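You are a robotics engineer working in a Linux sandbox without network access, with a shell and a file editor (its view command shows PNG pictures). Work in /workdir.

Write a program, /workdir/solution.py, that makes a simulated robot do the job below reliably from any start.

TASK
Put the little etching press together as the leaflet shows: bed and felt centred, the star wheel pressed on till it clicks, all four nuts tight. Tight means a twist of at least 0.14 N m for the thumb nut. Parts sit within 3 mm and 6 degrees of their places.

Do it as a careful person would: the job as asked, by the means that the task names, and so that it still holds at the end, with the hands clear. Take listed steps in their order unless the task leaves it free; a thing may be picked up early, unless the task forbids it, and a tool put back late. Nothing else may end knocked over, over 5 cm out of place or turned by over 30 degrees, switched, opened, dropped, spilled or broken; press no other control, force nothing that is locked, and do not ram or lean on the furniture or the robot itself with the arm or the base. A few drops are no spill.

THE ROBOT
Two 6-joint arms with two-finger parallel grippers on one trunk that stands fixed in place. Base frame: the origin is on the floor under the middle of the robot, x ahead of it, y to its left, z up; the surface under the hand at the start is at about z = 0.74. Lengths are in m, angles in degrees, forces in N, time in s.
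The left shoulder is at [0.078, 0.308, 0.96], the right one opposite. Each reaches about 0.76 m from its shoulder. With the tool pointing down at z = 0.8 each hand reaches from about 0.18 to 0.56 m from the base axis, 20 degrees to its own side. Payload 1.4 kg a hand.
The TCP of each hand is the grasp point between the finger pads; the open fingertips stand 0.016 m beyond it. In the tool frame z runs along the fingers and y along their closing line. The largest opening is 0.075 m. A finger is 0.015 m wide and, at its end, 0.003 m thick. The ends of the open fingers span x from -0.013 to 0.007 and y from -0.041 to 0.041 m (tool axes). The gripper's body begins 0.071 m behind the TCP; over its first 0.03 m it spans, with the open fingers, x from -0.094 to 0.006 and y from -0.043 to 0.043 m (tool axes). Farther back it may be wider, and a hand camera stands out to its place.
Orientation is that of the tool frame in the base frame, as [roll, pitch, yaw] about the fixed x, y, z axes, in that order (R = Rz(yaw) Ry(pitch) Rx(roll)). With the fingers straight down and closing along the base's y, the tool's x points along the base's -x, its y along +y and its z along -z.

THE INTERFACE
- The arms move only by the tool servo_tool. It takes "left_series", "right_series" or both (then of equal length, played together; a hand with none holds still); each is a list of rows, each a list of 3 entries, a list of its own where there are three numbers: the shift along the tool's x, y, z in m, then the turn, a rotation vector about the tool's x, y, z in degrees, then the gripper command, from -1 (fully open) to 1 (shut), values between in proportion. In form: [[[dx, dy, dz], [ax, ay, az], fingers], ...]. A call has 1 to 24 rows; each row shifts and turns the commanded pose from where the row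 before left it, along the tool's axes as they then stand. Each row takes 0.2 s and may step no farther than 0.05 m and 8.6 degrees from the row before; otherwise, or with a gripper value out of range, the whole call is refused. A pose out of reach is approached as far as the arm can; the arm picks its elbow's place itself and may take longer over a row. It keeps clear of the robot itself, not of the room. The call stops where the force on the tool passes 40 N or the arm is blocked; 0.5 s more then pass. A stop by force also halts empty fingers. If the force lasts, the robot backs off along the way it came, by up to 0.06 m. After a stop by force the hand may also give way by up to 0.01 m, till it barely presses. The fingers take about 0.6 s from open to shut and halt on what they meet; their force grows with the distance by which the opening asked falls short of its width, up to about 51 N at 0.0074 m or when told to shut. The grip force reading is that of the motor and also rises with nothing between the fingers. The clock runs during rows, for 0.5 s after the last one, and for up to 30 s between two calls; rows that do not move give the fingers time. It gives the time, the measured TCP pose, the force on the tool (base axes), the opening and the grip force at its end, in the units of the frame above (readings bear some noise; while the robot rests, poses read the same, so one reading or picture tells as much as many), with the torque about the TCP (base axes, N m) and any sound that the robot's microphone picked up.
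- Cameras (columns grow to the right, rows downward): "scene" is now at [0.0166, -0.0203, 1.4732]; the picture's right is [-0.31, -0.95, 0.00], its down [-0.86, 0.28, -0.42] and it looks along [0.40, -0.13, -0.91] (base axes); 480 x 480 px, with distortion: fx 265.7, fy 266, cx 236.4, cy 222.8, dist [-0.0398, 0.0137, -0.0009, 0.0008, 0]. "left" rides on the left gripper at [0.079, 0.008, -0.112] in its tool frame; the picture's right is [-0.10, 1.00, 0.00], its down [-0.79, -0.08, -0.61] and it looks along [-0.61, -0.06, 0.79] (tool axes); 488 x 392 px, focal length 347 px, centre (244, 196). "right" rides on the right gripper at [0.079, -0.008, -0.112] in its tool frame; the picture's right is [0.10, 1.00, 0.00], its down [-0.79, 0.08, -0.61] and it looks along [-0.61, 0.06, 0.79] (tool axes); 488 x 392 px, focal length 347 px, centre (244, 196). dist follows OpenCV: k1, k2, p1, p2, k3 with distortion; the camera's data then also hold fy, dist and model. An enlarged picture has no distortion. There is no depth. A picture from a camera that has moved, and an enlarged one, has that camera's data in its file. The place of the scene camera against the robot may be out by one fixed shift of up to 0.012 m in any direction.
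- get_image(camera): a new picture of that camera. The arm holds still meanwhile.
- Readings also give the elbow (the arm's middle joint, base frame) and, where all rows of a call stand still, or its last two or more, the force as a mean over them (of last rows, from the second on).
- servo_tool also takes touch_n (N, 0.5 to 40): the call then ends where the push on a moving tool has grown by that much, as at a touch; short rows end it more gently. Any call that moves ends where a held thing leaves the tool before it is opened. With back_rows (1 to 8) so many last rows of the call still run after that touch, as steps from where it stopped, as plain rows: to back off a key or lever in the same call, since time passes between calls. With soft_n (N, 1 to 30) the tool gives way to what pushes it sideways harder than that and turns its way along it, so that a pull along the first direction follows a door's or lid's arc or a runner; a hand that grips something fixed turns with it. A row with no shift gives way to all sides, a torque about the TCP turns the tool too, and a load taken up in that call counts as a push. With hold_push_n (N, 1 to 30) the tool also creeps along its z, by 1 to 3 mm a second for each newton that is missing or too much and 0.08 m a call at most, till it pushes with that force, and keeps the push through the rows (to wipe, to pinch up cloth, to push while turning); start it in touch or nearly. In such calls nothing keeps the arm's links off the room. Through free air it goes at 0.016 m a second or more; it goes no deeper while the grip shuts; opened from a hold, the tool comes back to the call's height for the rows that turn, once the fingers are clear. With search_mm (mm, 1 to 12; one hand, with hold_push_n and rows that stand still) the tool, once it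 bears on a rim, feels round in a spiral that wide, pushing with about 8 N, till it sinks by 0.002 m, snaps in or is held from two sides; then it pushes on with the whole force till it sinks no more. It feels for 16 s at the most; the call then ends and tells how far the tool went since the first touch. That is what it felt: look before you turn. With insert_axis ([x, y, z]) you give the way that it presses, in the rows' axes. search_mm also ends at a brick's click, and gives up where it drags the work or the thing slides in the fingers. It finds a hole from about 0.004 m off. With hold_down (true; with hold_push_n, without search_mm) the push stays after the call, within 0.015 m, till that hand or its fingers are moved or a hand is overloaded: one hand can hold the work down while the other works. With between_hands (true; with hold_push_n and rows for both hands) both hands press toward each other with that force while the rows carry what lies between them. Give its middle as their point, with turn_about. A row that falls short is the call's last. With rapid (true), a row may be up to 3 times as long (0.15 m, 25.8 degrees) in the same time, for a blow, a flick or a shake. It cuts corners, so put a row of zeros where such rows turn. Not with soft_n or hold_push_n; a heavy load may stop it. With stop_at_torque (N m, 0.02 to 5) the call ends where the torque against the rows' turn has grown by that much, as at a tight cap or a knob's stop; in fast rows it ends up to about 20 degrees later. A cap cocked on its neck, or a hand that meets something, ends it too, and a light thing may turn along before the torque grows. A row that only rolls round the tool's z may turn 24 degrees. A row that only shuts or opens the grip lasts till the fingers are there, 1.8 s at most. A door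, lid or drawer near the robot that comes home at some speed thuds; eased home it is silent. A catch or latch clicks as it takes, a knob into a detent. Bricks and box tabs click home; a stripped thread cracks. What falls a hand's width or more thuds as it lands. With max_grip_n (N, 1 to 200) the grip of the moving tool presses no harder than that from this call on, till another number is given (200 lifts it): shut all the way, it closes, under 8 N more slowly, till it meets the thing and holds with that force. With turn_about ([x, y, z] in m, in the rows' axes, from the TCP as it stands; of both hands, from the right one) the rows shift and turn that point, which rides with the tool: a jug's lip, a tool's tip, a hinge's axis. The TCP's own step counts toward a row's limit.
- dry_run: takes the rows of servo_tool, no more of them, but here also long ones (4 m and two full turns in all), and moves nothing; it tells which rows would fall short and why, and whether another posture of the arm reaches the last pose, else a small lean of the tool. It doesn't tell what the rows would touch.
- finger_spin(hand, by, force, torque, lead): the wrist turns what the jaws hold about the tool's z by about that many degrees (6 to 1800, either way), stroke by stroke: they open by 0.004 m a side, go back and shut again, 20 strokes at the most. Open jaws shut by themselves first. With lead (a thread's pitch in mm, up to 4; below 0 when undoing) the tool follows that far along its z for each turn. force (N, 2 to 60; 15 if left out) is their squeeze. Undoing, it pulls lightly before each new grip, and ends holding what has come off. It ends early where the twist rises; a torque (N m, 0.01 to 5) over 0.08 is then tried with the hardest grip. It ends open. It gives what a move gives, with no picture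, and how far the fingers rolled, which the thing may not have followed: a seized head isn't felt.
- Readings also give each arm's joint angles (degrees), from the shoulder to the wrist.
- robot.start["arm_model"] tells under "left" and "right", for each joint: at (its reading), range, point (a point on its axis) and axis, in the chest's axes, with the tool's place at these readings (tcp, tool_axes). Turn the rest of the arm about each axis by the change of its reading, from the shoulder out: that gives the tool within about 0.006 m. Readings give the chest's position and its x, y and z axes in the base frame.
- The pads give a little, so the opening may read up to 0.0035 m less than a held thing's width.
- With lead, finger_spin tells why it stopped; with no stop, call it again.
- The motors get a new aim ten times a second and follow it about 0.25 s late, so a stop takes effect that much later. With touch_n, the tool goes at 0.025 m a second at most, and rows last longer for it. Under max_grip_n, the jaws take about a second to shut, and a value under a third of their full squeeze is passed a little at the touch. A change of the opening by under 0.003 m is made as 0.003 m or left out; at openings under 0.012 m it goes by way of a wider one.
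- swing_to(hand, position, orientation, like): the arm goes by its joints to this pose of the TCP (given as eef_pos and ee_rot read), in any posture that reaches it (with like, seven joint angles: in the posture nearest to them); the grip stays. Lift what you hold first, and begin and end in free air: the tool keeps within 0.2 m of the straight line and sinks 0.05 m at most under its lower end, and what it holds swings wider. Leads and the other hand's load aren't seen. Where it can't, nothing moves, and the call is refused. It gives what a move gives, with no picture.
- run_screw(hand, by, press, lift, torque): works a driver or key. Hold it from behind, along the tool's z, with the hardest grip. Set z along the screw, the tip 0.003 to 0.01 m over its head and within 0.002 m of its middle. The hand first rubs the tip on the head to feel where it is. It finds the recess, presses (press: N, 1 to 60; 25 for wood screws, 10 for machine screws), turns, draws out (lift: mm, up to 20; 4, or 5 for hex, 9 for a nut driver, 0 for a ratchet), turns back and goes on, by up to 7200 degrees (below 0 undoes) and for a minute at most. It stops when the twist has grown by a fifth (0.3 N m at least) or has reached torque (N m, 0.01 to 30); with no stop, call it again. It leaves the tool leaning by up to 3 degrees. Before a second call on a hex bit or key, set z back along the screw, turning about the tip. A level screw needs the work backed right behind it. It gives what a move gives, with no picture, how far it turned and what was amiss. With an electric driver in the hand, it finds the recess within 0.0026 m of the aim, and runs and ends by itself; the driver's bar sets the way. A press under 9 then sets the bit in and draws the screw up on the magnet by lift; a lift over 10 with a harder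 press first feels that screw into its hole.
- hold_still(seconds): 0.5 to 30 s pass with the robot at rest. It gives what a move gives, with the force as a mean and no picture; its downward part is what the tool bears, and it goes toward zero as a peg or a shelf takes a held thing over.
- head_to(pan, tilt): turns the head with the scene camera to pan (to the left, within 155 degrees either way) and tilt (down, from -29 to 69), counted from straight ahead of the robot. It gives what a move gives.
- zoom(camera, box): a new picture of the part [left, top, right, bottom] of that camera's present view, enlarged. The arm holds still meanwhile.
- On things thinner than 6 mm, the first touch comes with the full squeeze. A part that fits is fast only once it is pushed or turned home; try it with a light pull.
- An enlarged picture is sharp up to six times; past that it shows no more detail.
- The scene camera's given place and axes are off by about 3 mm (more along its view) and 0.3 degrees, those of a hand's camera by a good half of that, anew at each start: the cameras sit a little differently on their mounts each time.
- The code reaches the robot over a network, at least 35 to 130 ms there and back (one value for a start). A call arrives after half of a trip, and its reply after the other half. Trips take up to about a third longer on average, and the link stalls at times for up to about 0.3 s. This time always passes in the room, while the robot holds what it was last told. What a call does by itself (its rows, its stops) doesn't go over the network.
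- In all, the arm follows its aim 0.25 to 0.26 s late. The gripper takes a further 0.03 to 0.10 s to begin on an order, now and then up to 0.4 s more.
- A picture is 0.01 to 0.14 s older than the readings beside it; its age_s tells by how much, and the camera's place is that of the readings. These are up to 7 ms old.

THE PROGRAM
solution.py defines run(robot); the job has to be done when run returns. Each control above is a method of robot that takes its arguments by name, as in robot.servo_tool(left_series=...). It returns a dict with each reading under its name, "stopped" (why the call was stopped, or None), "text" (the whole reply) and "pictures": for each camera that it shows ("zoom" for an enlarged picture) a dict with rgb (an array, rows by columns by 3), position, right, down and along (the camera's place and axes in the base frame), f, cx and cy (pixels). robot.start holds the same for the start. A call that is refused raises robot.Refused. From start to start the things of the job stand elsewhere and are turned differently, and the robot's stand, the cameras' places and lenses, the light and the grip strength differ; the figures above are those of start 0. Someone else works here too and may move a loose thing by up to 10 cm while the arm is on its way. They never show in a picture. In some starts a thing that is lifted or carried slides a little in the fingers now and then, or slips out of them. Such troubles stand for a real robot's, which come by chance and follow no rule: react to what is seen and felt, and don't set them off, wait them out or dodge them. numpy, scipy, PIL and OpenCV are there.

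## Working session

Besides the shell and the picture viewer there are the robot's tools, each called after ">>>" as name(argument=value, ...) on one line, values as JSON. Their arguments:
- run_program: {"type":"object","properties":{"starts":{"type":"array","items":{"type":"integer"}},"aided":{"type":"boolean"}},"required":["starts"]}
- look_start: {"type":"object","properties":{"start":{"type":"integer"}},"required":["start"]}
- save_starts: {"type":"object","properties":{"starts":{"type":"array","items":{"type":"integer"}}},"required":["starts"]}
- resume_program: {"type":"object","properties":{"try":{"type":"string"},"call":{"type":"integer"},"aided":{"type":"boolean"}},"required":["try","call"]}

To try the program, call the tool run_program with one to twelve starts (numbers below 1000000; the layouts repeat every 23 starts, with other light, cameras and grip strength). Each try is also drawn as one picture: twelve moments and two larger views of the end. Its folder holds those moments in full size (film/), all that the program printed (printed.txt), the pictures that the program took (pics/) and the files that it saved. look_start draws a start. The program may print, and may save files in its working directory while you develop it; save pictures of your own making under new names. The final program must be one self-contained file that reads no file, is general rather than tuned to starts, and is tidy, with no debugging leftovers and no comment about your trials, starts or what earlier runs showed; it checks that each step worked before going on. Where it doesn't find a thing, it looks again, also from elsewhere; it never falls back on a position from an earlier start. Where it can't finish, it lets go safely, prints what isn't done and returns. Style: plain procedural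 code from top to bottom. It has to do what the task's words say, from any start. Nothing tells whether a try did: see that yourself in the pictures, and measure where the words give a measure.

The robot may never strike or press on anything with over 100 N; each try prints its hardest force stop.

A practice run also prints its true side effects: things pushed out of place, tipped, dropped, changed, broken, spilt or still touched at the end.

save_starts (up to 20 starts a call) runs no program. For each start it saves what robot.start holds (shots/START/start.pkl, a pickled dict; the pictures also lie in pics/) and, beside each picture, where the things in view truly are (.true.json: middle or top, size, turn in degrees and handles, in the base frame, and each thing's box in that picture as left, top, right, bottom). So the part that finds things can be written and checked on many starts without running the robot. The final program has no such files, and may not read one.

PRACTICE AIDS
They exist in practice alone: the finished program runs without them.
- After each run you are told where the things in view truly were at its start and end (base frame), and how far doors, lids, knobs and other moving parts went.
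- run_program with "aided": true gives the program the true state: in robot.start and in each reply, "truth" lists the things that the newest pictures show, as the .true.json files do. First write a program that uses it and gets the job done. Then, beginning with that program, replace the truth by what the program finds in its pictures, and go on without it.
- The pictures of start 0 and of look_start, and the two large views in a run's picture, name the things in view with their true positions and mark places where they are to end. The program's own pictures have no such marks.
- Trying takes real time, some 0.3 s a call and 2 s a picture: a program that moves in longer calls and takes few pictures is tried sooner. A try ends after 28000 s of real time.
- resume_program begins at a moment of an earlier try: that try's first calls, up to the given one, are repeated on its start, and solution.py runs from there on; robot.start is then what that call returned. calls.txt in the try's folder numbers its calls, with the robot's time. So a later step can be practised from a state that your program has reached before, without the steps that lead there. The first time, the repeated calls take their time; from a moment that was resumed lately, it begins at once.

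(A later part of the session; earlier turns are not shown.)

```bash
cd /workdir; cat src/60*
```

```text
# ---------------------------------------------------------------- room to move

TRUNK = make_shape([box(-80, 110, -560, 560, 700, 900), box(0, 145, -170, 170, 700, 920), rod(900 * Z, 1500 * Z, 55)]
                   + [rod([60, 300 * s, low], [60, 300 * s, high], radius)
                      for s in SIGNS for low, high, radius in ((760, 880, 102), (880, 1010, 72))], 50)


def other(arm):
    return world.arms[arm is world.arms[0]]


def carried(arm):
    """The part in a hand, with all that is mounted on it."""
    return [part for part in world.parts if arm.load and arm.load in (part, part.on)]


def shapes_of(arm):
    return [(gripper_shape(round(arm.opening)), arm.tool)] + limbs(arm, true_joints(arm))


def obstacles(arm, without=()):
    """The shapes and poses of all that an arm has to plan around, but for the table; an empty hand can make way."""
    bodies = [part for part in world.parts if part.found and part not in carried(arm)] + world.boards + world.fixtures
    things = [(body.shape, where(body)) for body in bodies if body not in without] + [(TRUNK, np.eye(4))]
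    return things + (shapes_of(other(arm)) if other(arm).load else [])


def apart(shape, poses, second, T, most):
    """How far a shape at each of the poses is from a second shape at T, up to most."""
    result = np.full(len(poses), float(most))
    M = inverse(T) @ poses
    centres = spot(M, (shape.low + shape.high) / 2)
    outside = np.maximum(second.low - centres, centres - second.high).clip(0)
    near = np.flatnonzero(norm(outside) < norm(shape.high - shape.low) / 2 + most)
    for batch in np.array_split(near, len(near) // 200 + 1) if len(near) else ():
        result[batch] = np.minimum(gap(second, apply(M[batch], shape.corners), most).min(1),
                                   gap(shape, apply(inverse(M[batch]), second.probes), most).min(1))
    return result


def clearance(shape, poses, things, most=15):
    """How far a shape at each of the poses is from the table and from the things, up to most."""
    result = np.minimum(apply(poses, shape.corners)[..., 2].min(1) - TABLE, most)
    for second, T in things:
        alive = np.flatnonzero(result > -3)
        result[alive] = np.minimum(result[alive], apart(shape, poses[alive], second, T, most))
    return result


def trunk_room(arm, tools, u):
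    """How much nearer the robot lets the hand and the wrist come to its trunk, and to postures that it has refused."""
    pitch, heading = u[..., 1:4].sum(-1) * RAD, u[..., 0] * RAD
    wrist = np.stack([np.sin(pitch) * np.cos(heading), np.sin(pitch) * np.sin(heading), np.cos(pitch)], -1)
    points = apply(tools, np.array([[90, 0, -128], [-20, 0, -60], [-44, 0, -195], -HAND]))
    points[..., 3, :] -= WRIST * wrist
    rooms = [2 * np.abs(u - barred)[..., :5].max(-1) - 12 for barred in arm.barred]
    return np.min(rooms + [(gap(TRUNK, points, 112.0) - [33, 92, 33, 66]).min(-1)], axis=0)


def leeway(arm, tools):
    """How many degrees the joints keep from their ends, or how many mm the arm from the trunk, at these poses."""
    u = solve(arm, tools)
    low, high = np.minimum(u, u - arm.error[0]), np.maximum(u, u - arm.error[0])
    ends = np.minimum(np.minimum(low - LOWEST, HIGHEST - high).min(-1), (low[..., 2] - STRAIGHT - 10) / 2)
    return np.minimum(ends, trunk_room(arm, tools, u))


def room_along(arm, joints, most=25, with_load=True):
    """The clearance of the gripper, of what it holds and of the wrist at each of the joint angles."""
    tools, second = forward(arm, joints), shapes_of(other(arm))
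    things = obstacles(arm) + ([] if other(arm).load else second)
    room = clearance(gripper_shape(round(max(arm.opening, opening_of(arm.fingers)))), tools, things, most)
    if arm.load and with_load:
        room = np.minimum(room, clearance(arm.load.shape, tools @ arm.load.T, things, most))
    for shape, poses in limbs(arm, joints)[1:]:
        room = np.minimum(room, clearance(shape, poses, second, most))
    return room


def joint_line(arm, a, b):
    """Joint angles from a to b in steps that each fit a row."""
    travel = norm(np.diff(spot(forward(arm, np.linspace(a, b, 7))), axis=0)).max() * 6
    count = int(max(travel / 22, np.abs(b - a)[[0, 4, 5]].sum() / 7.5, np.abs(b - a).max() / 7.5)) + 1
    return np.linspace(a, b, count + 1)[1:]


def raised(arm, tool, height, inward=0.0):
    """Joint angles for about this pose but higher up and drawn in, leaning outward as far as that needs."""
    out = unit((spot(tool) - SHOULDER * [1, arm.side, 1]) * [1, 1, 0])
    options = np.array([nudge(tool, np.r_[height * Z - (inward + back) * out, np.cross(out, Z) * lean])
                        for back, lean in sorted(itertools.product((0, 15, 30, 60, 90), (0, 6, 12, 20, 30)), key=sum)])
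    good = np.flatnonzero(leeway(arm, options) > 3)
    return solve(arm, options[good[0]]) if len(good) else None


def route(arm, goal):
    """Joint angles along a free way from where the arm is to a pose of the tool."""
    def route_room(joints):
        return np.minimum(room_along(arm, joints), 14 + trunk_room(arm, forward(arm, joints), joints) / 2)

    start, end = true_joints(arm), solve(arm, goal)
    wanted = min(22.0, max(6.0, 0.4 * norm(spot(goal) - spot(arm.tool))))
    at_ends = route_room(np.array([start, end])) - 0.5

    def shortfall(vias):
        stops = [start] + [via for via in vias if via is not None] + [end]
        joints = np.concatenate([joint_line(arm, a, b) for a, b in zip(stops, stops[1:])])
        tips = spot(forward(arm, joints))
        needed = np.minimum(wanted, np.minimum(at_ends[0] + 0.3 * norm(tips - spot(arm.tool)),
                                               at_ends[1] + 0.3 * norm(tips - spot(goal))))
        room = route_room(joints)
        return (needed - room).max() + 100 * (room.min() < min(1, at_ends.min())), joints

    top = max(spot(arm.tool)[2], spot(goal)[2])
    plans = [[]] + [[raised(arm, T, up + level * (top - spot(T)[2])) for T in (arm.tool, goal)]
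                    for up, level in ((30, 0), (30, 1), (70, 1), (120, 1), (170, 1))]
    plans += [[raised(arm, arm.tool, up, inward), raised(arm, arm.tool, 120, inward), raised(arm, goal, 70)]
              for inward in (40, 90) for up in (15, 50)]
    for _ in range(30):
        ups = [raised(arm, T, world.dice.uniform(20, 170)) for T in (arm.tool, goal)]
        middle = (start + end) / 2 + world.dice.normal(size=6) * [12, 12, 12, 12, 12, 20] - [0, 20, 0, 0, 0, 0]
        plans.append([ups[0], middle.clip(LOWEST + 8, HIGHEST - 8), ups[1]])
    best = (np.inf, None)
    for vias in plans:
        best = min(best, shortfall(vias), key=lambda tried: tried[0])
        if best[0] <= 0:
            break
    if best[0] > 17:
        raise Trouble(f'no free way for the {arm.name} arm')
    return best[1]


# ---------------------------------------------------------------- moving

STICTION = np.array([0.17, 0.3, 0.25, 0.5, 0.5, 0.3])


def opening_of(fingers):
    return (1 - fingers) / 2 * WIDEST


def fingers_for(opening):
    return float(np.clip(1 - 2 * opening / WIDEST, -1, 1))


def note_reply(reply):
    for arm in world.arms:
        note_joints(arm, solve(arm, tool_reading(reply, arm)))
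        arm.opening = reply[arm.name + '_opening'] * 1000
        arm.force = np.array(reply.get(arm.name + '_mean force', reply[arm.name + '_force']))
        arm.torque = np.array(reply[arm.name + '_torque'])
    world.clicked |= any('heard' in line and ('snap' in line or 'click' in line) for line in reply['text'].splitlines())
    return reply


def row_between(A, B, fingers):
    step = between(np.eye(4), inverse(A) @ B)
    return [(step[:3] / 1000).tolist(), step[3:].tolist(), float(fingers)]


def nearest_on(path, T):
    """The pose along a path that is nearest to T."""
    shares = np.linspace(0, 1, 21)[:, None]
    poses = np.concatenate([nudge(A, between(A, B) * shares) for A, B in zip(path, path[1:])])
    return poses[norm(between(poses, T)).argmin()]


def servo(aims, **options):
    """Send arms (aims holds pairs of an arm and poses, as the robot reads them) on; say if they were stopped."""
    for first in range(0, len(aims[0][1]), 24):
        paths = [(arm, [arm.aim] + list(poses[first:first + 24])) for arm, poses in aims]
        series = {arm.name + '_series': [row_between(A, B, arm.fingers) for A, B in zip(path, path[1:])]
                  for arm, path in paths}
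        reply = world.robot.servo_tool(**series, **options)
        stopped = reply['stopped'] or ('fell short' if 'short' in reply['text'] else None)
        for arm, path in paths:
            if not stopped and len(path) > 5:
                for u in solve(arm, np.array(path[1:-3])) + arm.read - solve(arm, arm.aim):
                    note_joints(arm, u)
            if stopped and "row's line" in stopped:
                arm.aim = nearest_on(path, tool_reading(reply, arm))
            else:
                arm.aim = tool_reading(reply, arm) if stopped or 'hold_push_n' in options else path[-1]
        note_reply(reply)
        for arm, _ in paths:
            if any(line.startswith(arm.name) and "robot's body" in line for line in reply['text'].splitlines()):
                arm.barred.append(true_joints(arm))
            if arm.load and arm.load is not world.base and arm.opening < arm.gripped - 6:
                lose_load(arm)
        if stopped:
            return stopped
    return None


def lose_load(arm):
    """Note that the part has slipped out of the fingers."""
    part, arm.load = arm.load, None
    restart(part, where(part), six(30, 30))
    part.found = False
    raise Trouble(f'the {part.kind} slipped out of the {arm.name} hand')


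def aims_for(arm, joints):
    """The poses to send so that the joints truly come to these angles."""
    play = np.clip(arm.play + (joints[-1] - joints[max(0, len(joints) - 4)]) / PLAY, -1, 1) if len(joints) > 1 else \
        np.clip(arm.play + (joints[-1] - true_joints(arm)) / PLAY, -1, 1)
    return forward(arm, joints - joint_error(arm, joints, play))


def in_rows(arm, poses):
    """The poses with as many in between as the size of a row calls for."""
    result = [arm.aim]
    for T in poses:
        A, step = result[-1], between(result[-1], T)
        count = int(max(norm(step[:3]) / 45, norm(step[3:]) / 8.4)) + 1
        result += list(nudge(A, step * np.arange(1, count + 1)[:, None] / count))
    return result[1:]


def travel(arm, goal):
    """Bring the tool to a pose by a free way."""
    for _ in range(3):
        if norm(between(forward(arm, arm.read), arm.aim)[:3]) > 15:
            arm.aim = forward(arm, arm.read)
        poses = in_rows(arm, aims_for(arm, route(arm, goal)))
        stopped = servo([(arm, poses + poses[-1:])])
        if not stopped:
            arm.aim = nudge(arm.aim, 0.3 * between(arm.aim, forward(arm, arm.read)))
            return
    raise Trouble(f'the {arm.name} arm was held up: {stopped}')


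def line_of(arm, goal, step):
    """The poses to send for a straight move to goal; they keep the present lead of the aim over the arm."""
    way = between(arm.tool, goal)
    count = int(max(norm(way[:3]) / step, norm(way[3:]) / min(step, 6))) + 1
    joints = solve(arm, nudge(arm.tool, way * np.arange(1, count + 1)[:, None] / count))
    return in_rows(arm, nudge(aims_for(arm, joints), between(forward(arm, arm.read), arm.aim)))


def slide(arm, goal, step=10.0, **options):
    """Move the tool straight to a pose, by so many mm a row; say if it was stopped."""
    poses = line_of(arm, goal, step)
    return servo([(arm, poses + poses[-1:])], **options)


def feel_toward(arm, goal, step, push=11):
    """Move the tool straight toward a pose until it bears on something; say whether it does."""
    way = unit(spot(goal) - spot(arm.tool))
    stopped = slide(arm, goal, step, touch_n=push)
    lag = (spot(goal) - spot(arm.tool)) @ way
    if lag > 5 and not stopped:
        servo([(arm, in_rows(arm, [shift((2 - lag) * way) @ arm.aim]))])
    return lag > (3 if stopped else 5)


def follow(arm, tools, lead=None, **options):
    """Let the fingers obey, then take the tool through poses, with the present or a given lead of the aim."""
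    lead = between(forward(arm, arm.read), arm.aim) if lead is None else lead
    poses = in_rows(arm, nudge(aims_for(arm, solve(arm, tools)), lead))
    return servo([(arm, [arm.aim] + poses + poses[-1:])], **options)


def creep(arm, stops):
    """Take the tool slowly through nearby poses, with each joint's aim ahead of it by its friction."""
    tools = []
    for A, B in zip([arm.tool] + stops, stops):
        count = int(max(norm(between(A, B)[:3]) / 2, norm(between(A, B)[3:]) / 1.5)) + 1
        tools += [*nudge(A, between(A, B) * np.arange(1, count + 1)[:, None] / count), B]
    joints, aims = solve(arm, np.array([arm.tool] + tools)), []
    lead = np.clip(solve(arm, arm.aim) - arm.read, -STICTION, STICTION)
    for before, u in zip(joints, joints[1:]):
        lead = np.clip(lead + 4 * (u - before), -STICTION, STICTION)
        aims.append(u - joint_error(arm, u, lead / STICTION) + lead)
    return servo([(arm, in_rows(arm, forward(arm, np.array(aims))))])


def steer(arm, goal, within=0.8, tries=2):
    """Make small moves until the tool is at a pose, as far as the joint readings can tell."""
    for _ in range(tries):
        miss = between(arm.tool, goal)
        if norm(miss[:3]) < within and norm(miss[3:]) < 2 * within:
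            break
        slide(arm, goal)


def plan_run_up(arm, goal, out):
    """How to come to a pose from a direction so that each joint takes up its friction and play the same way each time."""
    back = solve(arm, shift(10 * out) @ goal) - solve(arm, goal)
    back *= min(1, 2.5 / np.abs(back).max())
    sides = np.where(back < 0, -1, 1)
    return Record(back=sides * np.maximum(np.abs(back), 3 * STICTION + 2 * PLAY), lead=-sides * STICTION, count=0)


def arrive(arm, goal, run_up):
    """Back off and come to a pose, learning how far the joints trail their aims; return by how many mm it is missed."""
    joints = solve(arm, goal) + run_up.back * np.array([1, 1, 0.7, 0.45, 0.25, 0.1, 0, 0])[:, None]
    readings = joints - joint_error(arm, joints, -np.sign(run_up.back))
    stopped = servo([(arm, in_rows(arm, forward(arm, readings + run_up.lead)))])
    if stopped and 'passed its limit' in stopped:
        raise Trouble(f'the {arm.name} hand has met something')
    run_up.count += 1
    aimed = solve(arm, arm.aim)
    arm.aim = forward(arm, aimed - (aimed - arm.read - run_up.lead) / min(run_up.count, 2))
    return norm(between(arm.tool, goal)[:2])


def relax(arm):
    """Take most of the strain out of an arm that bears on something."""
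    strain = between(arm.aim, forward(arm, arm.read))
    if norm(strain[:3]) > 2.5 or norm(strain[3:]) > 1.5:
        poses = in_rows(arm, nudge(arm.aim, strain * np.array([[0.35], [0.7]])))
        servo([(arm, poses)])


def stay(arm):
    """Put the aim where the arm is, or it would sag on toward the aim."""
    servo([(arm, in_rows(arm, [forward(arm, arm.read)]))])


def set_fingers(arm, opening, **options):
    arm.fingers = fingers_for(opening)
    return servo([(arm, [arm.aim])], **options)


def pointing(heading, pitch=0.0):
    """The tool pointing down with its camera behind it, then leaning ahead by pitch and turned to a heading."""
    return turn(Z, heading) @ turn(Y, 180 - np.asarray(pitch))


def park(arm):
    """Take an arm out of the way, to its own side."""
    goal = shift([200, 500 * arm.side, 1010]) @ pointing(40 * arm.side, 10)
    if norm(spot(arm.tool) - spot(goal)) > 30:
        travel(arm, goal)
```

```bash
cd /workdir; cat src/87*; cat src/80*
```

```text
# ---------------------------------------------------------------- the wheel and the nuts

NUT_WIDTH, NUT_OPENING, PITCH = 23.2, 32.0, 1.0

# The twists (N m) beyond the joints' own drag from which a nut counts as snug and as tight, and the most to give it.
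SNUG, TIGHT, MOST_TWIST = 0.08, 0.2, 0.5


def next_brace(arm, aims):
    """The best pose, in the base's frame, to hold the press down in, clear of the other hand's aims; or None.

    Each one that is used makes those like it dearer, for a brace is only asked for again if the last one did not do.
    """
    B, second = where(world.base), shapes_of(other(arm)) + [(gripper_shape(22), T) for T in aims]
    costs = brace_costs(arm, B) + crowding(inverse(B) @ other(arm).tool[None])[:, 0] / 2
    for used in world.braces:
        costs += 25 * np.exp(-(norm(between(used, braces().tools) * [1, 1, 1, 1.5, 1.5, 1]) / 70) ** 2)
    some = cheapest(costs, 120)
    tools = B @ braces().tools[some]
    shapes = [(gripper_shape(0), tools)] + limbs(arm, solve(arm, tools))[1:]
    room = np.min([clearance(shape, poses, second, 40) for shape, poses in shapes], axis=0)
    for i in cheapest(np.where(room > 8, costs[some] + (40 - room) / 3, np.inf), 1):
        world.braces.append(braces().tools[some[i]])
        return world.braces[-1]


def hold_down(arm, brace):
    """Press the base onto the table with the shut fingers of an empty hand."""
    set_fingers(arm, 0, max_grip_n=15)
    travel(arm, lifted(where(world.base) @ brace, 40))
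    look(arm.camera, [world.base] + parts_of('cheek'))
    for height in (25, 7):
        steer(arm, lifted(where(world.base) @ brace, height), 1.5)
    if norm(spot(arm.tool) - spot(lifted(where(world.base) @ brace, 7))) > 5:
        raise Trouble(f'the {arm.name} hand does not get onto the press')
    slide(arm, lifted(arm.tool, -10), 3, touch_n=8)
    if servo([(arm, [arm.aim] * 8)], hold_push_n=25, hold_down=True):
        raise Trouble(f'the {arm.name} hand cannot hold the press down')


def stand_back(arm):
    """Take a hand off the press and out of the way."""
    relax(arm)
    withdraw(arm)
    park(arm)


def press(arm, most):
    """Push the wheel along its shaft, harder and harder until it clicks, and ease off again.

    Each joint is given its share of the push, so that the soft wrist keeps its angles and the wheel stays straight.
    """
    wrist, start, trim = STIFFNESS < 1, arm.read, np.zeros(6)
    for push in np.arange(6, most + 1, 4):
        trim += 0.8 * (start - arm.read)
        aim = np.where(wrist, start + trim, arm.read) + push * push_lead(arm, arm.read, where(world.base))
        poses = in_rows(arm, [forward(arm, aim)])
        stopped = servo([(arm, poses + poses[-1:] * 2)])
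        log('press', push, stopped, 'F', arm.force, 'T', arm.torque, 'moved', (arm.read - start).round(1), 'lead', (aim - arm.read).round(1), between(forward(arm, start), forward(arm, arm.read)).round(1))
        if stopped or world.clicked or norm(spot(forward(arm, arm.read)) - spot(forward(arm, start))) > 25:
            break
    slack = np.where(wrist, start, arm.read - 0.3 * push * push_lead(arm, arm.read, where(world.base)))
    servo([(arm, in_rows(arm, forward(arm, np.linspace(solve(arm, arm.aim), slack, 10)[1:])))])


def press_home(arm, seat):
    """Press the wheel on until it clicks, with the other hand holding the base down if a light push does not do."""
    helper = other(arm)
    for most in [16] + [42] * 6:
        if world.clicked:
            return
        lead = push_lead(arm, arm.read, where(world.base))
        aims = forward(arm, true_joints(arm) + np.array([[12], [24], [36]]) * lead)
        brace = next_brace(helper, aims) if most > 20 else None
        before = arm.tool
        if brace is None or attempt(hold_down, helper, brace, tries=1):
            press(arm, most)
        moved = between(before, arm.tool) * [1, 1, 0, 0, 0, 1]
        if brace is not None:
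            attempt(stand_back, helper, tries=1)
        if norm(moved[:2]) > 9:
            world.base.T = flat(nudge(before, moved) @ inverse(before) @ world.base.T)
        loosen(world.base, six((2 + norm(moved[:2]) / 4, 0.01), (0.01, 1 + abs(moved[5]))))
        after_contact(arm, seat)


def press_again(wheel):
    """Take hold of the wheel on its shaft and press it home."""
    B, T = where(world.base), where(wheel)
    options = [pick for arm in world.arms for pick in picks(arm, wheel, T, grasps('wheel').costs, 100)]
    costs = np.array([pick.own + work_cost(pick.arm, 'wheel', B, inverse(B) @ T @ pick.hold[None])[0] for pick in options])
    for i in cheapest(costs, 1):
        if grip(wheel, options[i]):
            wheel.seated, seat = False, SEATS['wheel'][0] @ symmetries('wheel', True)
            seat = seat[(seat[:, :3, :3] * (inverse(B) @ T)[:3, :3]).sum((1, 2)).argmax()]
            attempt(press_home, options[i].arm, seat, tries=1)
            release(options[i].arm, Record(seat=seat, number=0))


def round_rod(number, tool, angles):
    """The poses of a tool that turns a nut down its rod by these angles."""
    axis = where(world.base) @ SEATS['nut'][number]
    return axis @ shift(-PITCH / 360 * angles[:, None] * Z) @ turn(Z, -angles) @ inverse(axis) @ tool


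def start_thread(arm, number):
    """Turn the nut in the hand onto its rod, and try with a light pull whether its thread has caught."""
    tools = round_rod(number, lifted(arm.tool, -1), np.arange(1, 21) * 7.5)
    free = np.minimum(leeway(arm, tools), leeway(arm, lifted(tools, 25))) > 3
    free &= room_along(arm, solve(arm, tools), 3, False) > 1
    follow(arm, tools[:max(np.r_[free, False].argmin(), 6)])
    relax(arm)
    before, aim = arm.tool, arm.aim
    slide(arm, lifted(before, 9), 3, touch_n=9)
    rise = spot(arm.tool, PINCH)[2] - spot(before, PINCH)[2]
    log('pull', round(rise, 1), arm.force, between(before, arm.tool).round(1))
    if rise < 4.5:
        servo([(arm, in_rows(arm, [aim]))])
    return rise < 4.5


def stroke_for(nut):
    """The best stroke on a nut: the arm, its tool's first pose in the base's frame and the angle."""
    way, B, best = ways('nut', nut.number), where(world.base), Record(cost=np.inf)
    options = list(itertools.product(world.arms, (30, 60, 90, 120, 150)))
    costs = np.array([work_cost(arm, 'nut', B, way.tools, angle) + 500 / angle for arm, angle in options])
    costs += grasps('nut').costs[way.index] + way.costs / 2
    for k in np.argsort(costs.min(1)):
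        arm, angle = options[k]
        for i in cheapest(costs[k], 150):
            if costs[k, i] < best.cost - 0.5:
                tools = B @ about_rod(way.tools[i], np.arange(0, angle + 1, 15))
                room = room_cost(tools, np.full(len(tools), NUT_WIDTH + 2), obstacles(arm, [nut]), [10 * Z]).max()
                best = min(best, Record(cost=costs[k, i] + room, arm=arm, tool=way.tools[i], angle=angle),
                           key=lambda stroke: stroke.cost)
    if best.cost == np.inf:
        raise Trouble('no way to turn a nut')
    return best


def nut_height(nut):
    return height_over(nut, SEATS['nut'][nut.number])


def at_nut(nut, stroke, angles=0.0):
    """The poses of the tool, so far into a stroke, at a nut as it is seen now."""
    return where(world.base) @ shift(spot(nut.T) - spot(SEATS['nut'][nut.number])) @ about_rod(stroke.tool, angles)


def reach_nut(nut, stroke):
    """Bring the open fingers round a nut on its rod."""
    arm, seat = stroke.arm, SEATS['nut'][nut.number]
    use(arm)
    set_fingers(arm, NUT_OPENING)
    travel(arm, hover_above(arm, at_nut(nut, stroke), NUT_OPENING))
    if not measure(nut, seat, [arm.camera]):
        restart(nut, where(world.base) @ nudge(nut.T, seat_miss(nut, seat) * [1, 1, 0, 1, 1, 0]), six(1.5, (2, 10)), world.base)
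        if not second_look(arm, nut, seat):
            unseat(nut)
            nut.found = False
            raise Trouble('a nut has gone from its rod')
        travel(arm, hover_above(arm, at_nut(nut, stroke), NUT_OPENING))
    steer(arm, lifted(at_nut(nut, stroke), 17), 1.5, 1)
    look(arm.camera, [nut])
    steer(arm, lifted(at_nut(nut, stroke), 14), 1.2)
    if feel_toward(arm, at_nut(nut, stroke), 3):
        raise Trouble('the fingers do not get round a nut')


def note_twist(nut, twist):
    """Take in the twist read after a turn; while the nut is still high on its rod, that is the joints' drag."""
    if nut_height(nut) > 5:
        nut.drags.append(twist)
    nut.twists = nut.twists[-9:] + [twist - np.clip(np.median(nut.drags or [0.09]), 0.03, 0.25)]
    nut.tight = sum(twist > TIGHT for twist in nut.twists) > 1


def last_twist(nut):
    """The greatest of a nut's last twists, for the twist dips where the fingers ride over its corners."""
    return max(nut.twists[-3:], default=0)


def turn_nut(nut, stroke, level, squeeze):
    """Grip a nut and turn it, in smaller steps as its twist grows, till the stroke ends or it is far enough."""
    arm, turned = stroke.arm, 0
    steer(arm, at_nut(nut, stroke), 1.5, 1)
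    if norm(between(arm.tool, at_nut(nut, stroke))[:3]) > 9:
        raise Trouble('the fingers have caught on a nut')
    start, lead = arm.tool, between(forward(arm, arm.read), arm.aim)
    arm.fingers = 1.0
    while turned < stroke.angle and not (turned and far_enough(nut, level)):
        step = 7 if last_twist(nut) > SNUG else 26 if nut_height(nut) < 4.2 else 150
        goal = turned + step if turned + step < stroke.angle - 4 else stroke.angle
        tools = round_rod(nut.number, start, np.linspace(turned, goal, int((goal - turned) / 7.6) + 2)[1:])
        stopped = follow(arm, tools, lead, max_grip_n=squeeze, stop_at_torque=MOST_TWIST)
        miss = between(tools[-1], arm.tool)
        log('stroke', nut.number, 'STOP' if stopped else '-', goal, arm.torque, arm.force, f'open {arm.opening:.1f}', miss.round(1), f'h {nut_height(nut):.2f}')
        if arm.opening < NUT_WIDTH - 4 or norm(miss[:3]) > 8 and not stopped or stopped and 'torque' not in stopped:
            set_fingers(arm, NUT_OPENING)
            raise Trouble('a stroke on a nut went astray')
        note_twist(nut, MOST_TWIST if stopped else arm.torque[2])
        turned = goal - max(miss[5], 0) * bool(stopped)
        if stopped:
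            break
    nut.T = nudge(nut.T, -turned * np.r_[PITCH / 360 * Z, Z])
    loosen(nut, six((0.1, 0.3), (0.3, 8)))
    return turned


def far_enough(nut, level):
    """Whether a nut is down to a level (mm over its seat) or snug; with no level, whether it is tight."""
    if level is None:
        return nut.tight
    return nut_height(nut) < level or nut_height(nut) < 5 and last_twist(nut) > SNUG


def screw(number, level):
    """Turn the nut on a rod, stroke by stroke, down to a level or (None) tight."""
    mount('nut')
    nut = next(nut for nut in parts_of('nut') if nut.number == number)
    nut.tight, nut.twists = False, [last_twist(nut)]
    if far_enough(nut, level):
        return
    stroke = stroke_for(nut)
    arm = stroke.arm
    reach_nut(nut, stroke)
    for count in range(3000 // stroke.angle):
        slipping = count > 0 and np.median(nut.twists) > SNUG
        turned = turn_nut(nut, stroke, level, 42 if slipping else 32)
        if far_enough(nut, level):
            break
        arm.fingers = fingers_for(NUT_OPENING)
        follow(arm, at_nut(nut, stroke, np.linspace(turned, 0, int(turned / 8) + 2)))
        if count % 2 == 0:
            look(arm.camera, [nut])
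    relax(arm)
    set_fingers(arm, NUT_OPENING)
    withdraw(arm)
    if not far_enough(nut, level):
        raise Trouble('a nut turns without coming down')


# ---------------------------------------------------------------- moving the base

CARRY_HEIGHT = 24

# The soft arms set the base down about so much nearer to the robot than they are told to.
SAG_INWARD = 7


def flat(T):
    """The pose of the base on the table that is nearest to T."""
    return shift([*spot(T)[:2], TABLE + FEET]) @ turn(Z, yaw_of(T))


def straight_path(goal):
    here = flat(where(world.base))
    step = between(here, goal)
    return nudge(here, step * np.linspace(0, 1, int(max(norm(step[:3]) / 8, abs(step[5]) / 3)) + 3)[:, None])


def blockers(poses, wheel=False):
    """The loose parts that lie in the way of the base, with its wheel if asked, at any of these poses."""
    return [part for part in loose_parts() if base_room(poses, [(part.shape, where(part))], wheel).min() < 8]


def post_picks(arm, corner, path):
    """The best ways for an arm to hold a post all along a path of the base."""
    options, found = handles(), []
    some = np.flatnonzero(options.corners == corner)
    tools = path[:, None] @ options.poses[some]
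    costs = options.costs[some] + reach_cost(arm, tools, [(CARRY_HEIGHT + 8) * Z]).max(0)
    things = obstacles(arm, [world.base])
    for i in cheapest(costs, 12):
        hold, width = options.poses[some[i]], options.widths[some[i]]
        passes = np.concatenate([tools[[0, -1], i], lifted(tools[:, i], CARRY_HEIGHT)])
        if clearance(gripper_shape(round(width + 10)), passes, things).min() > 8:
            found.append(Record(arm=arm, hold=hold, square=hold, width=width, span=width, cost=costs[i]))
    return found


def hands_apart(left, right, path):
    """The least distance between the two arms while they carry the base along a path."""
    room = 30.0
    for B in path[[0, len(path) // 2, -1]]:
        first, second = ([(gripper_shape(round(pick.width + 10)), B @ pick.hold)] + limbs(pick.arm, solve(pick.arm, B @ pick.hold))
                         for pick in (left, right))
        room = min([room] + [clearance(shape, T[None], second, 30)[0] for shape, T in first])
    return room


def carry_picks(path):
    """The grasps with which both hands carry the base along a path; or None."""
    pairs = [(left, right) for corner in range(4) for left, right in
             itertools.product(post_picks(world.arms[0], corner, path), post_picks(world.arms[1], 3 - corner, path))]
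    for left, right in sorted(pairs, key=lambda pair: pair[0].cost + pair[1].cost)[:40]:
        if hands_apart(left, right, path) > 25:
            return [left, right]


def together(arms, holds, path, loaded=True):
    """Move the hands that hold the base along a path of it; unless they are to stay loaded, they end up slack."""
    aims, fade = [], np.linspace(1, 0, len(path))[1:, None]
    for arm, hold in zip(arms, holds):
        tools = nudge(path[1:] @ hold, fade * between(path[0] @ hold, arm.tool))
        lead = between(forward(arm, arm.read), arm.aim) * (1 + 0 * fade if loaded else fade)
        poses = nudge(aims_for(arm, solve(arm, tools)), lead)
        aims.append((arm, np.concatenate([poses, poses[-1:]])))
    return servo(aims)


def find_base(arm):
    """Look where the base has got to on the table."""
    base, expected = world.base, flat(where(world.base))
    restart(base, expected, six((6, 0.3), (0.05, 4)))
    base.found = True
    if not look(arm.camera, [base]) or base.last.score < 0.66:
        for arm in world.arms:
            park(arm)
        base.found = False
        search(surroundings(shift([50 * X + 50 * Y, -50 * X - 50 * Y]) @ expected), [base])
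        if not base.found:
            raise Trouble('the base is not where it was left')
        base.T = nearest_twin('base', base.T, expected)
    look(world.scene, [base])


def haul(picks, path):
    """Carry the base along a path with two hands, or pull it with one."""
    arms = [pick.arm for pick in picks]
    try:
        if all(grip(world.base, pick) for pick in picks):
            holds = [inverse(path[0]) @ arm.tool for arm in arms]
            high = lifted(path, CARRY_HEIGHT if len(arms) == 2 else 8)
            together(arms, holds, nudge(path[0], between(path[0], high[0]) * np.linspace(0, 1, 8)[:, None]))
            together(arms, holds, high[[0] * 5])
            if not together(arms, holds, high):
                together(arms, holds, high[[-1] * 4])
            there = flat(arms[0].tool @ inverse(holds[0]))
            if norm(between(there, path[-1])[:2]) < 15:
                there = path[-1]
            together(arms, holds, nudge(there, between(path[0], high[0]) * np.linspace(1, 0.15, 12)[:, None]), False)
    finally:
        holding = [arm for arm in arms if arm.load]
        for arm in holding:
            let_go(arm, None)
        for arm in holding:
            withdraw(arm)
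    find_base(arms[-1])


def pull_nearer():
    """Pull the base some way by one post, to where both hands can take it; False if there is no such way."""
    here, options = flat(where(world.base)), []
    fixed = [(body.shape, body.T) for body in world.boards + world.fixtures]
    for corner, length in itertools.product(range(4), (50, 90)):
        path = straight_path(here @ shift(length * unit([(corner // 2 - 0.5) * 168, (corner % 2 - 0.5) * 73, 0])))
        gain = spot(here)[0] - spot(path[-1])[0]
        if gain > 10 and stands_safely(path[-1], 10) and base_room(path[2:], fixed, False).min() > 6:
            cost = min(carry_costs(path[-1:])[0, 0], 60) - gain / 20
            options += [(cost + pick.cost, pick, path) for arm in world.arms for pick in post_picks(arm, corner, path)]
    if options:
        _, pick, path = min(options, key=lambda option: option[0])
        clear_and_haul([pick], path, path[2:])
    return bool(options)


def clear_and_haul(picks, path, swept):
    """Move the base along a path, unless a part that lies where it sweeps has to be set aside first."""
    if blockers(swept):
        return get_at(blockers(swept), [(FOOTPRINTS[1], T) for T in path], path[-1])
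    world.hauls += len(picks) > 1
    haul(picks, path)


def move_base(goals):
    """Move the base to the first of these poses that it can be carried to, or else nearer; False if it stays."""
    for goal in goals:
        path = straight_path(shift(SAG_INWARD * X) @ goal)
        picks = carry_picks(path)
        if picks:
            clear_and_haul(picks, path, np.concatenate([lifted(path, CARRY_HEIGHT - 4), path[-1:]]))
            return True
    return pull_nearer()


def place_base():
    """Bring the base to where the arms can best work on it."""
    places = stances()
    costs = job_costs(places)
    for _ in range(10):
        find_missing()
        goals = better_stances(places, costs, 5 * world.hauls ** 2)
        if not len(goals) or not move_base(goals):
            return
```

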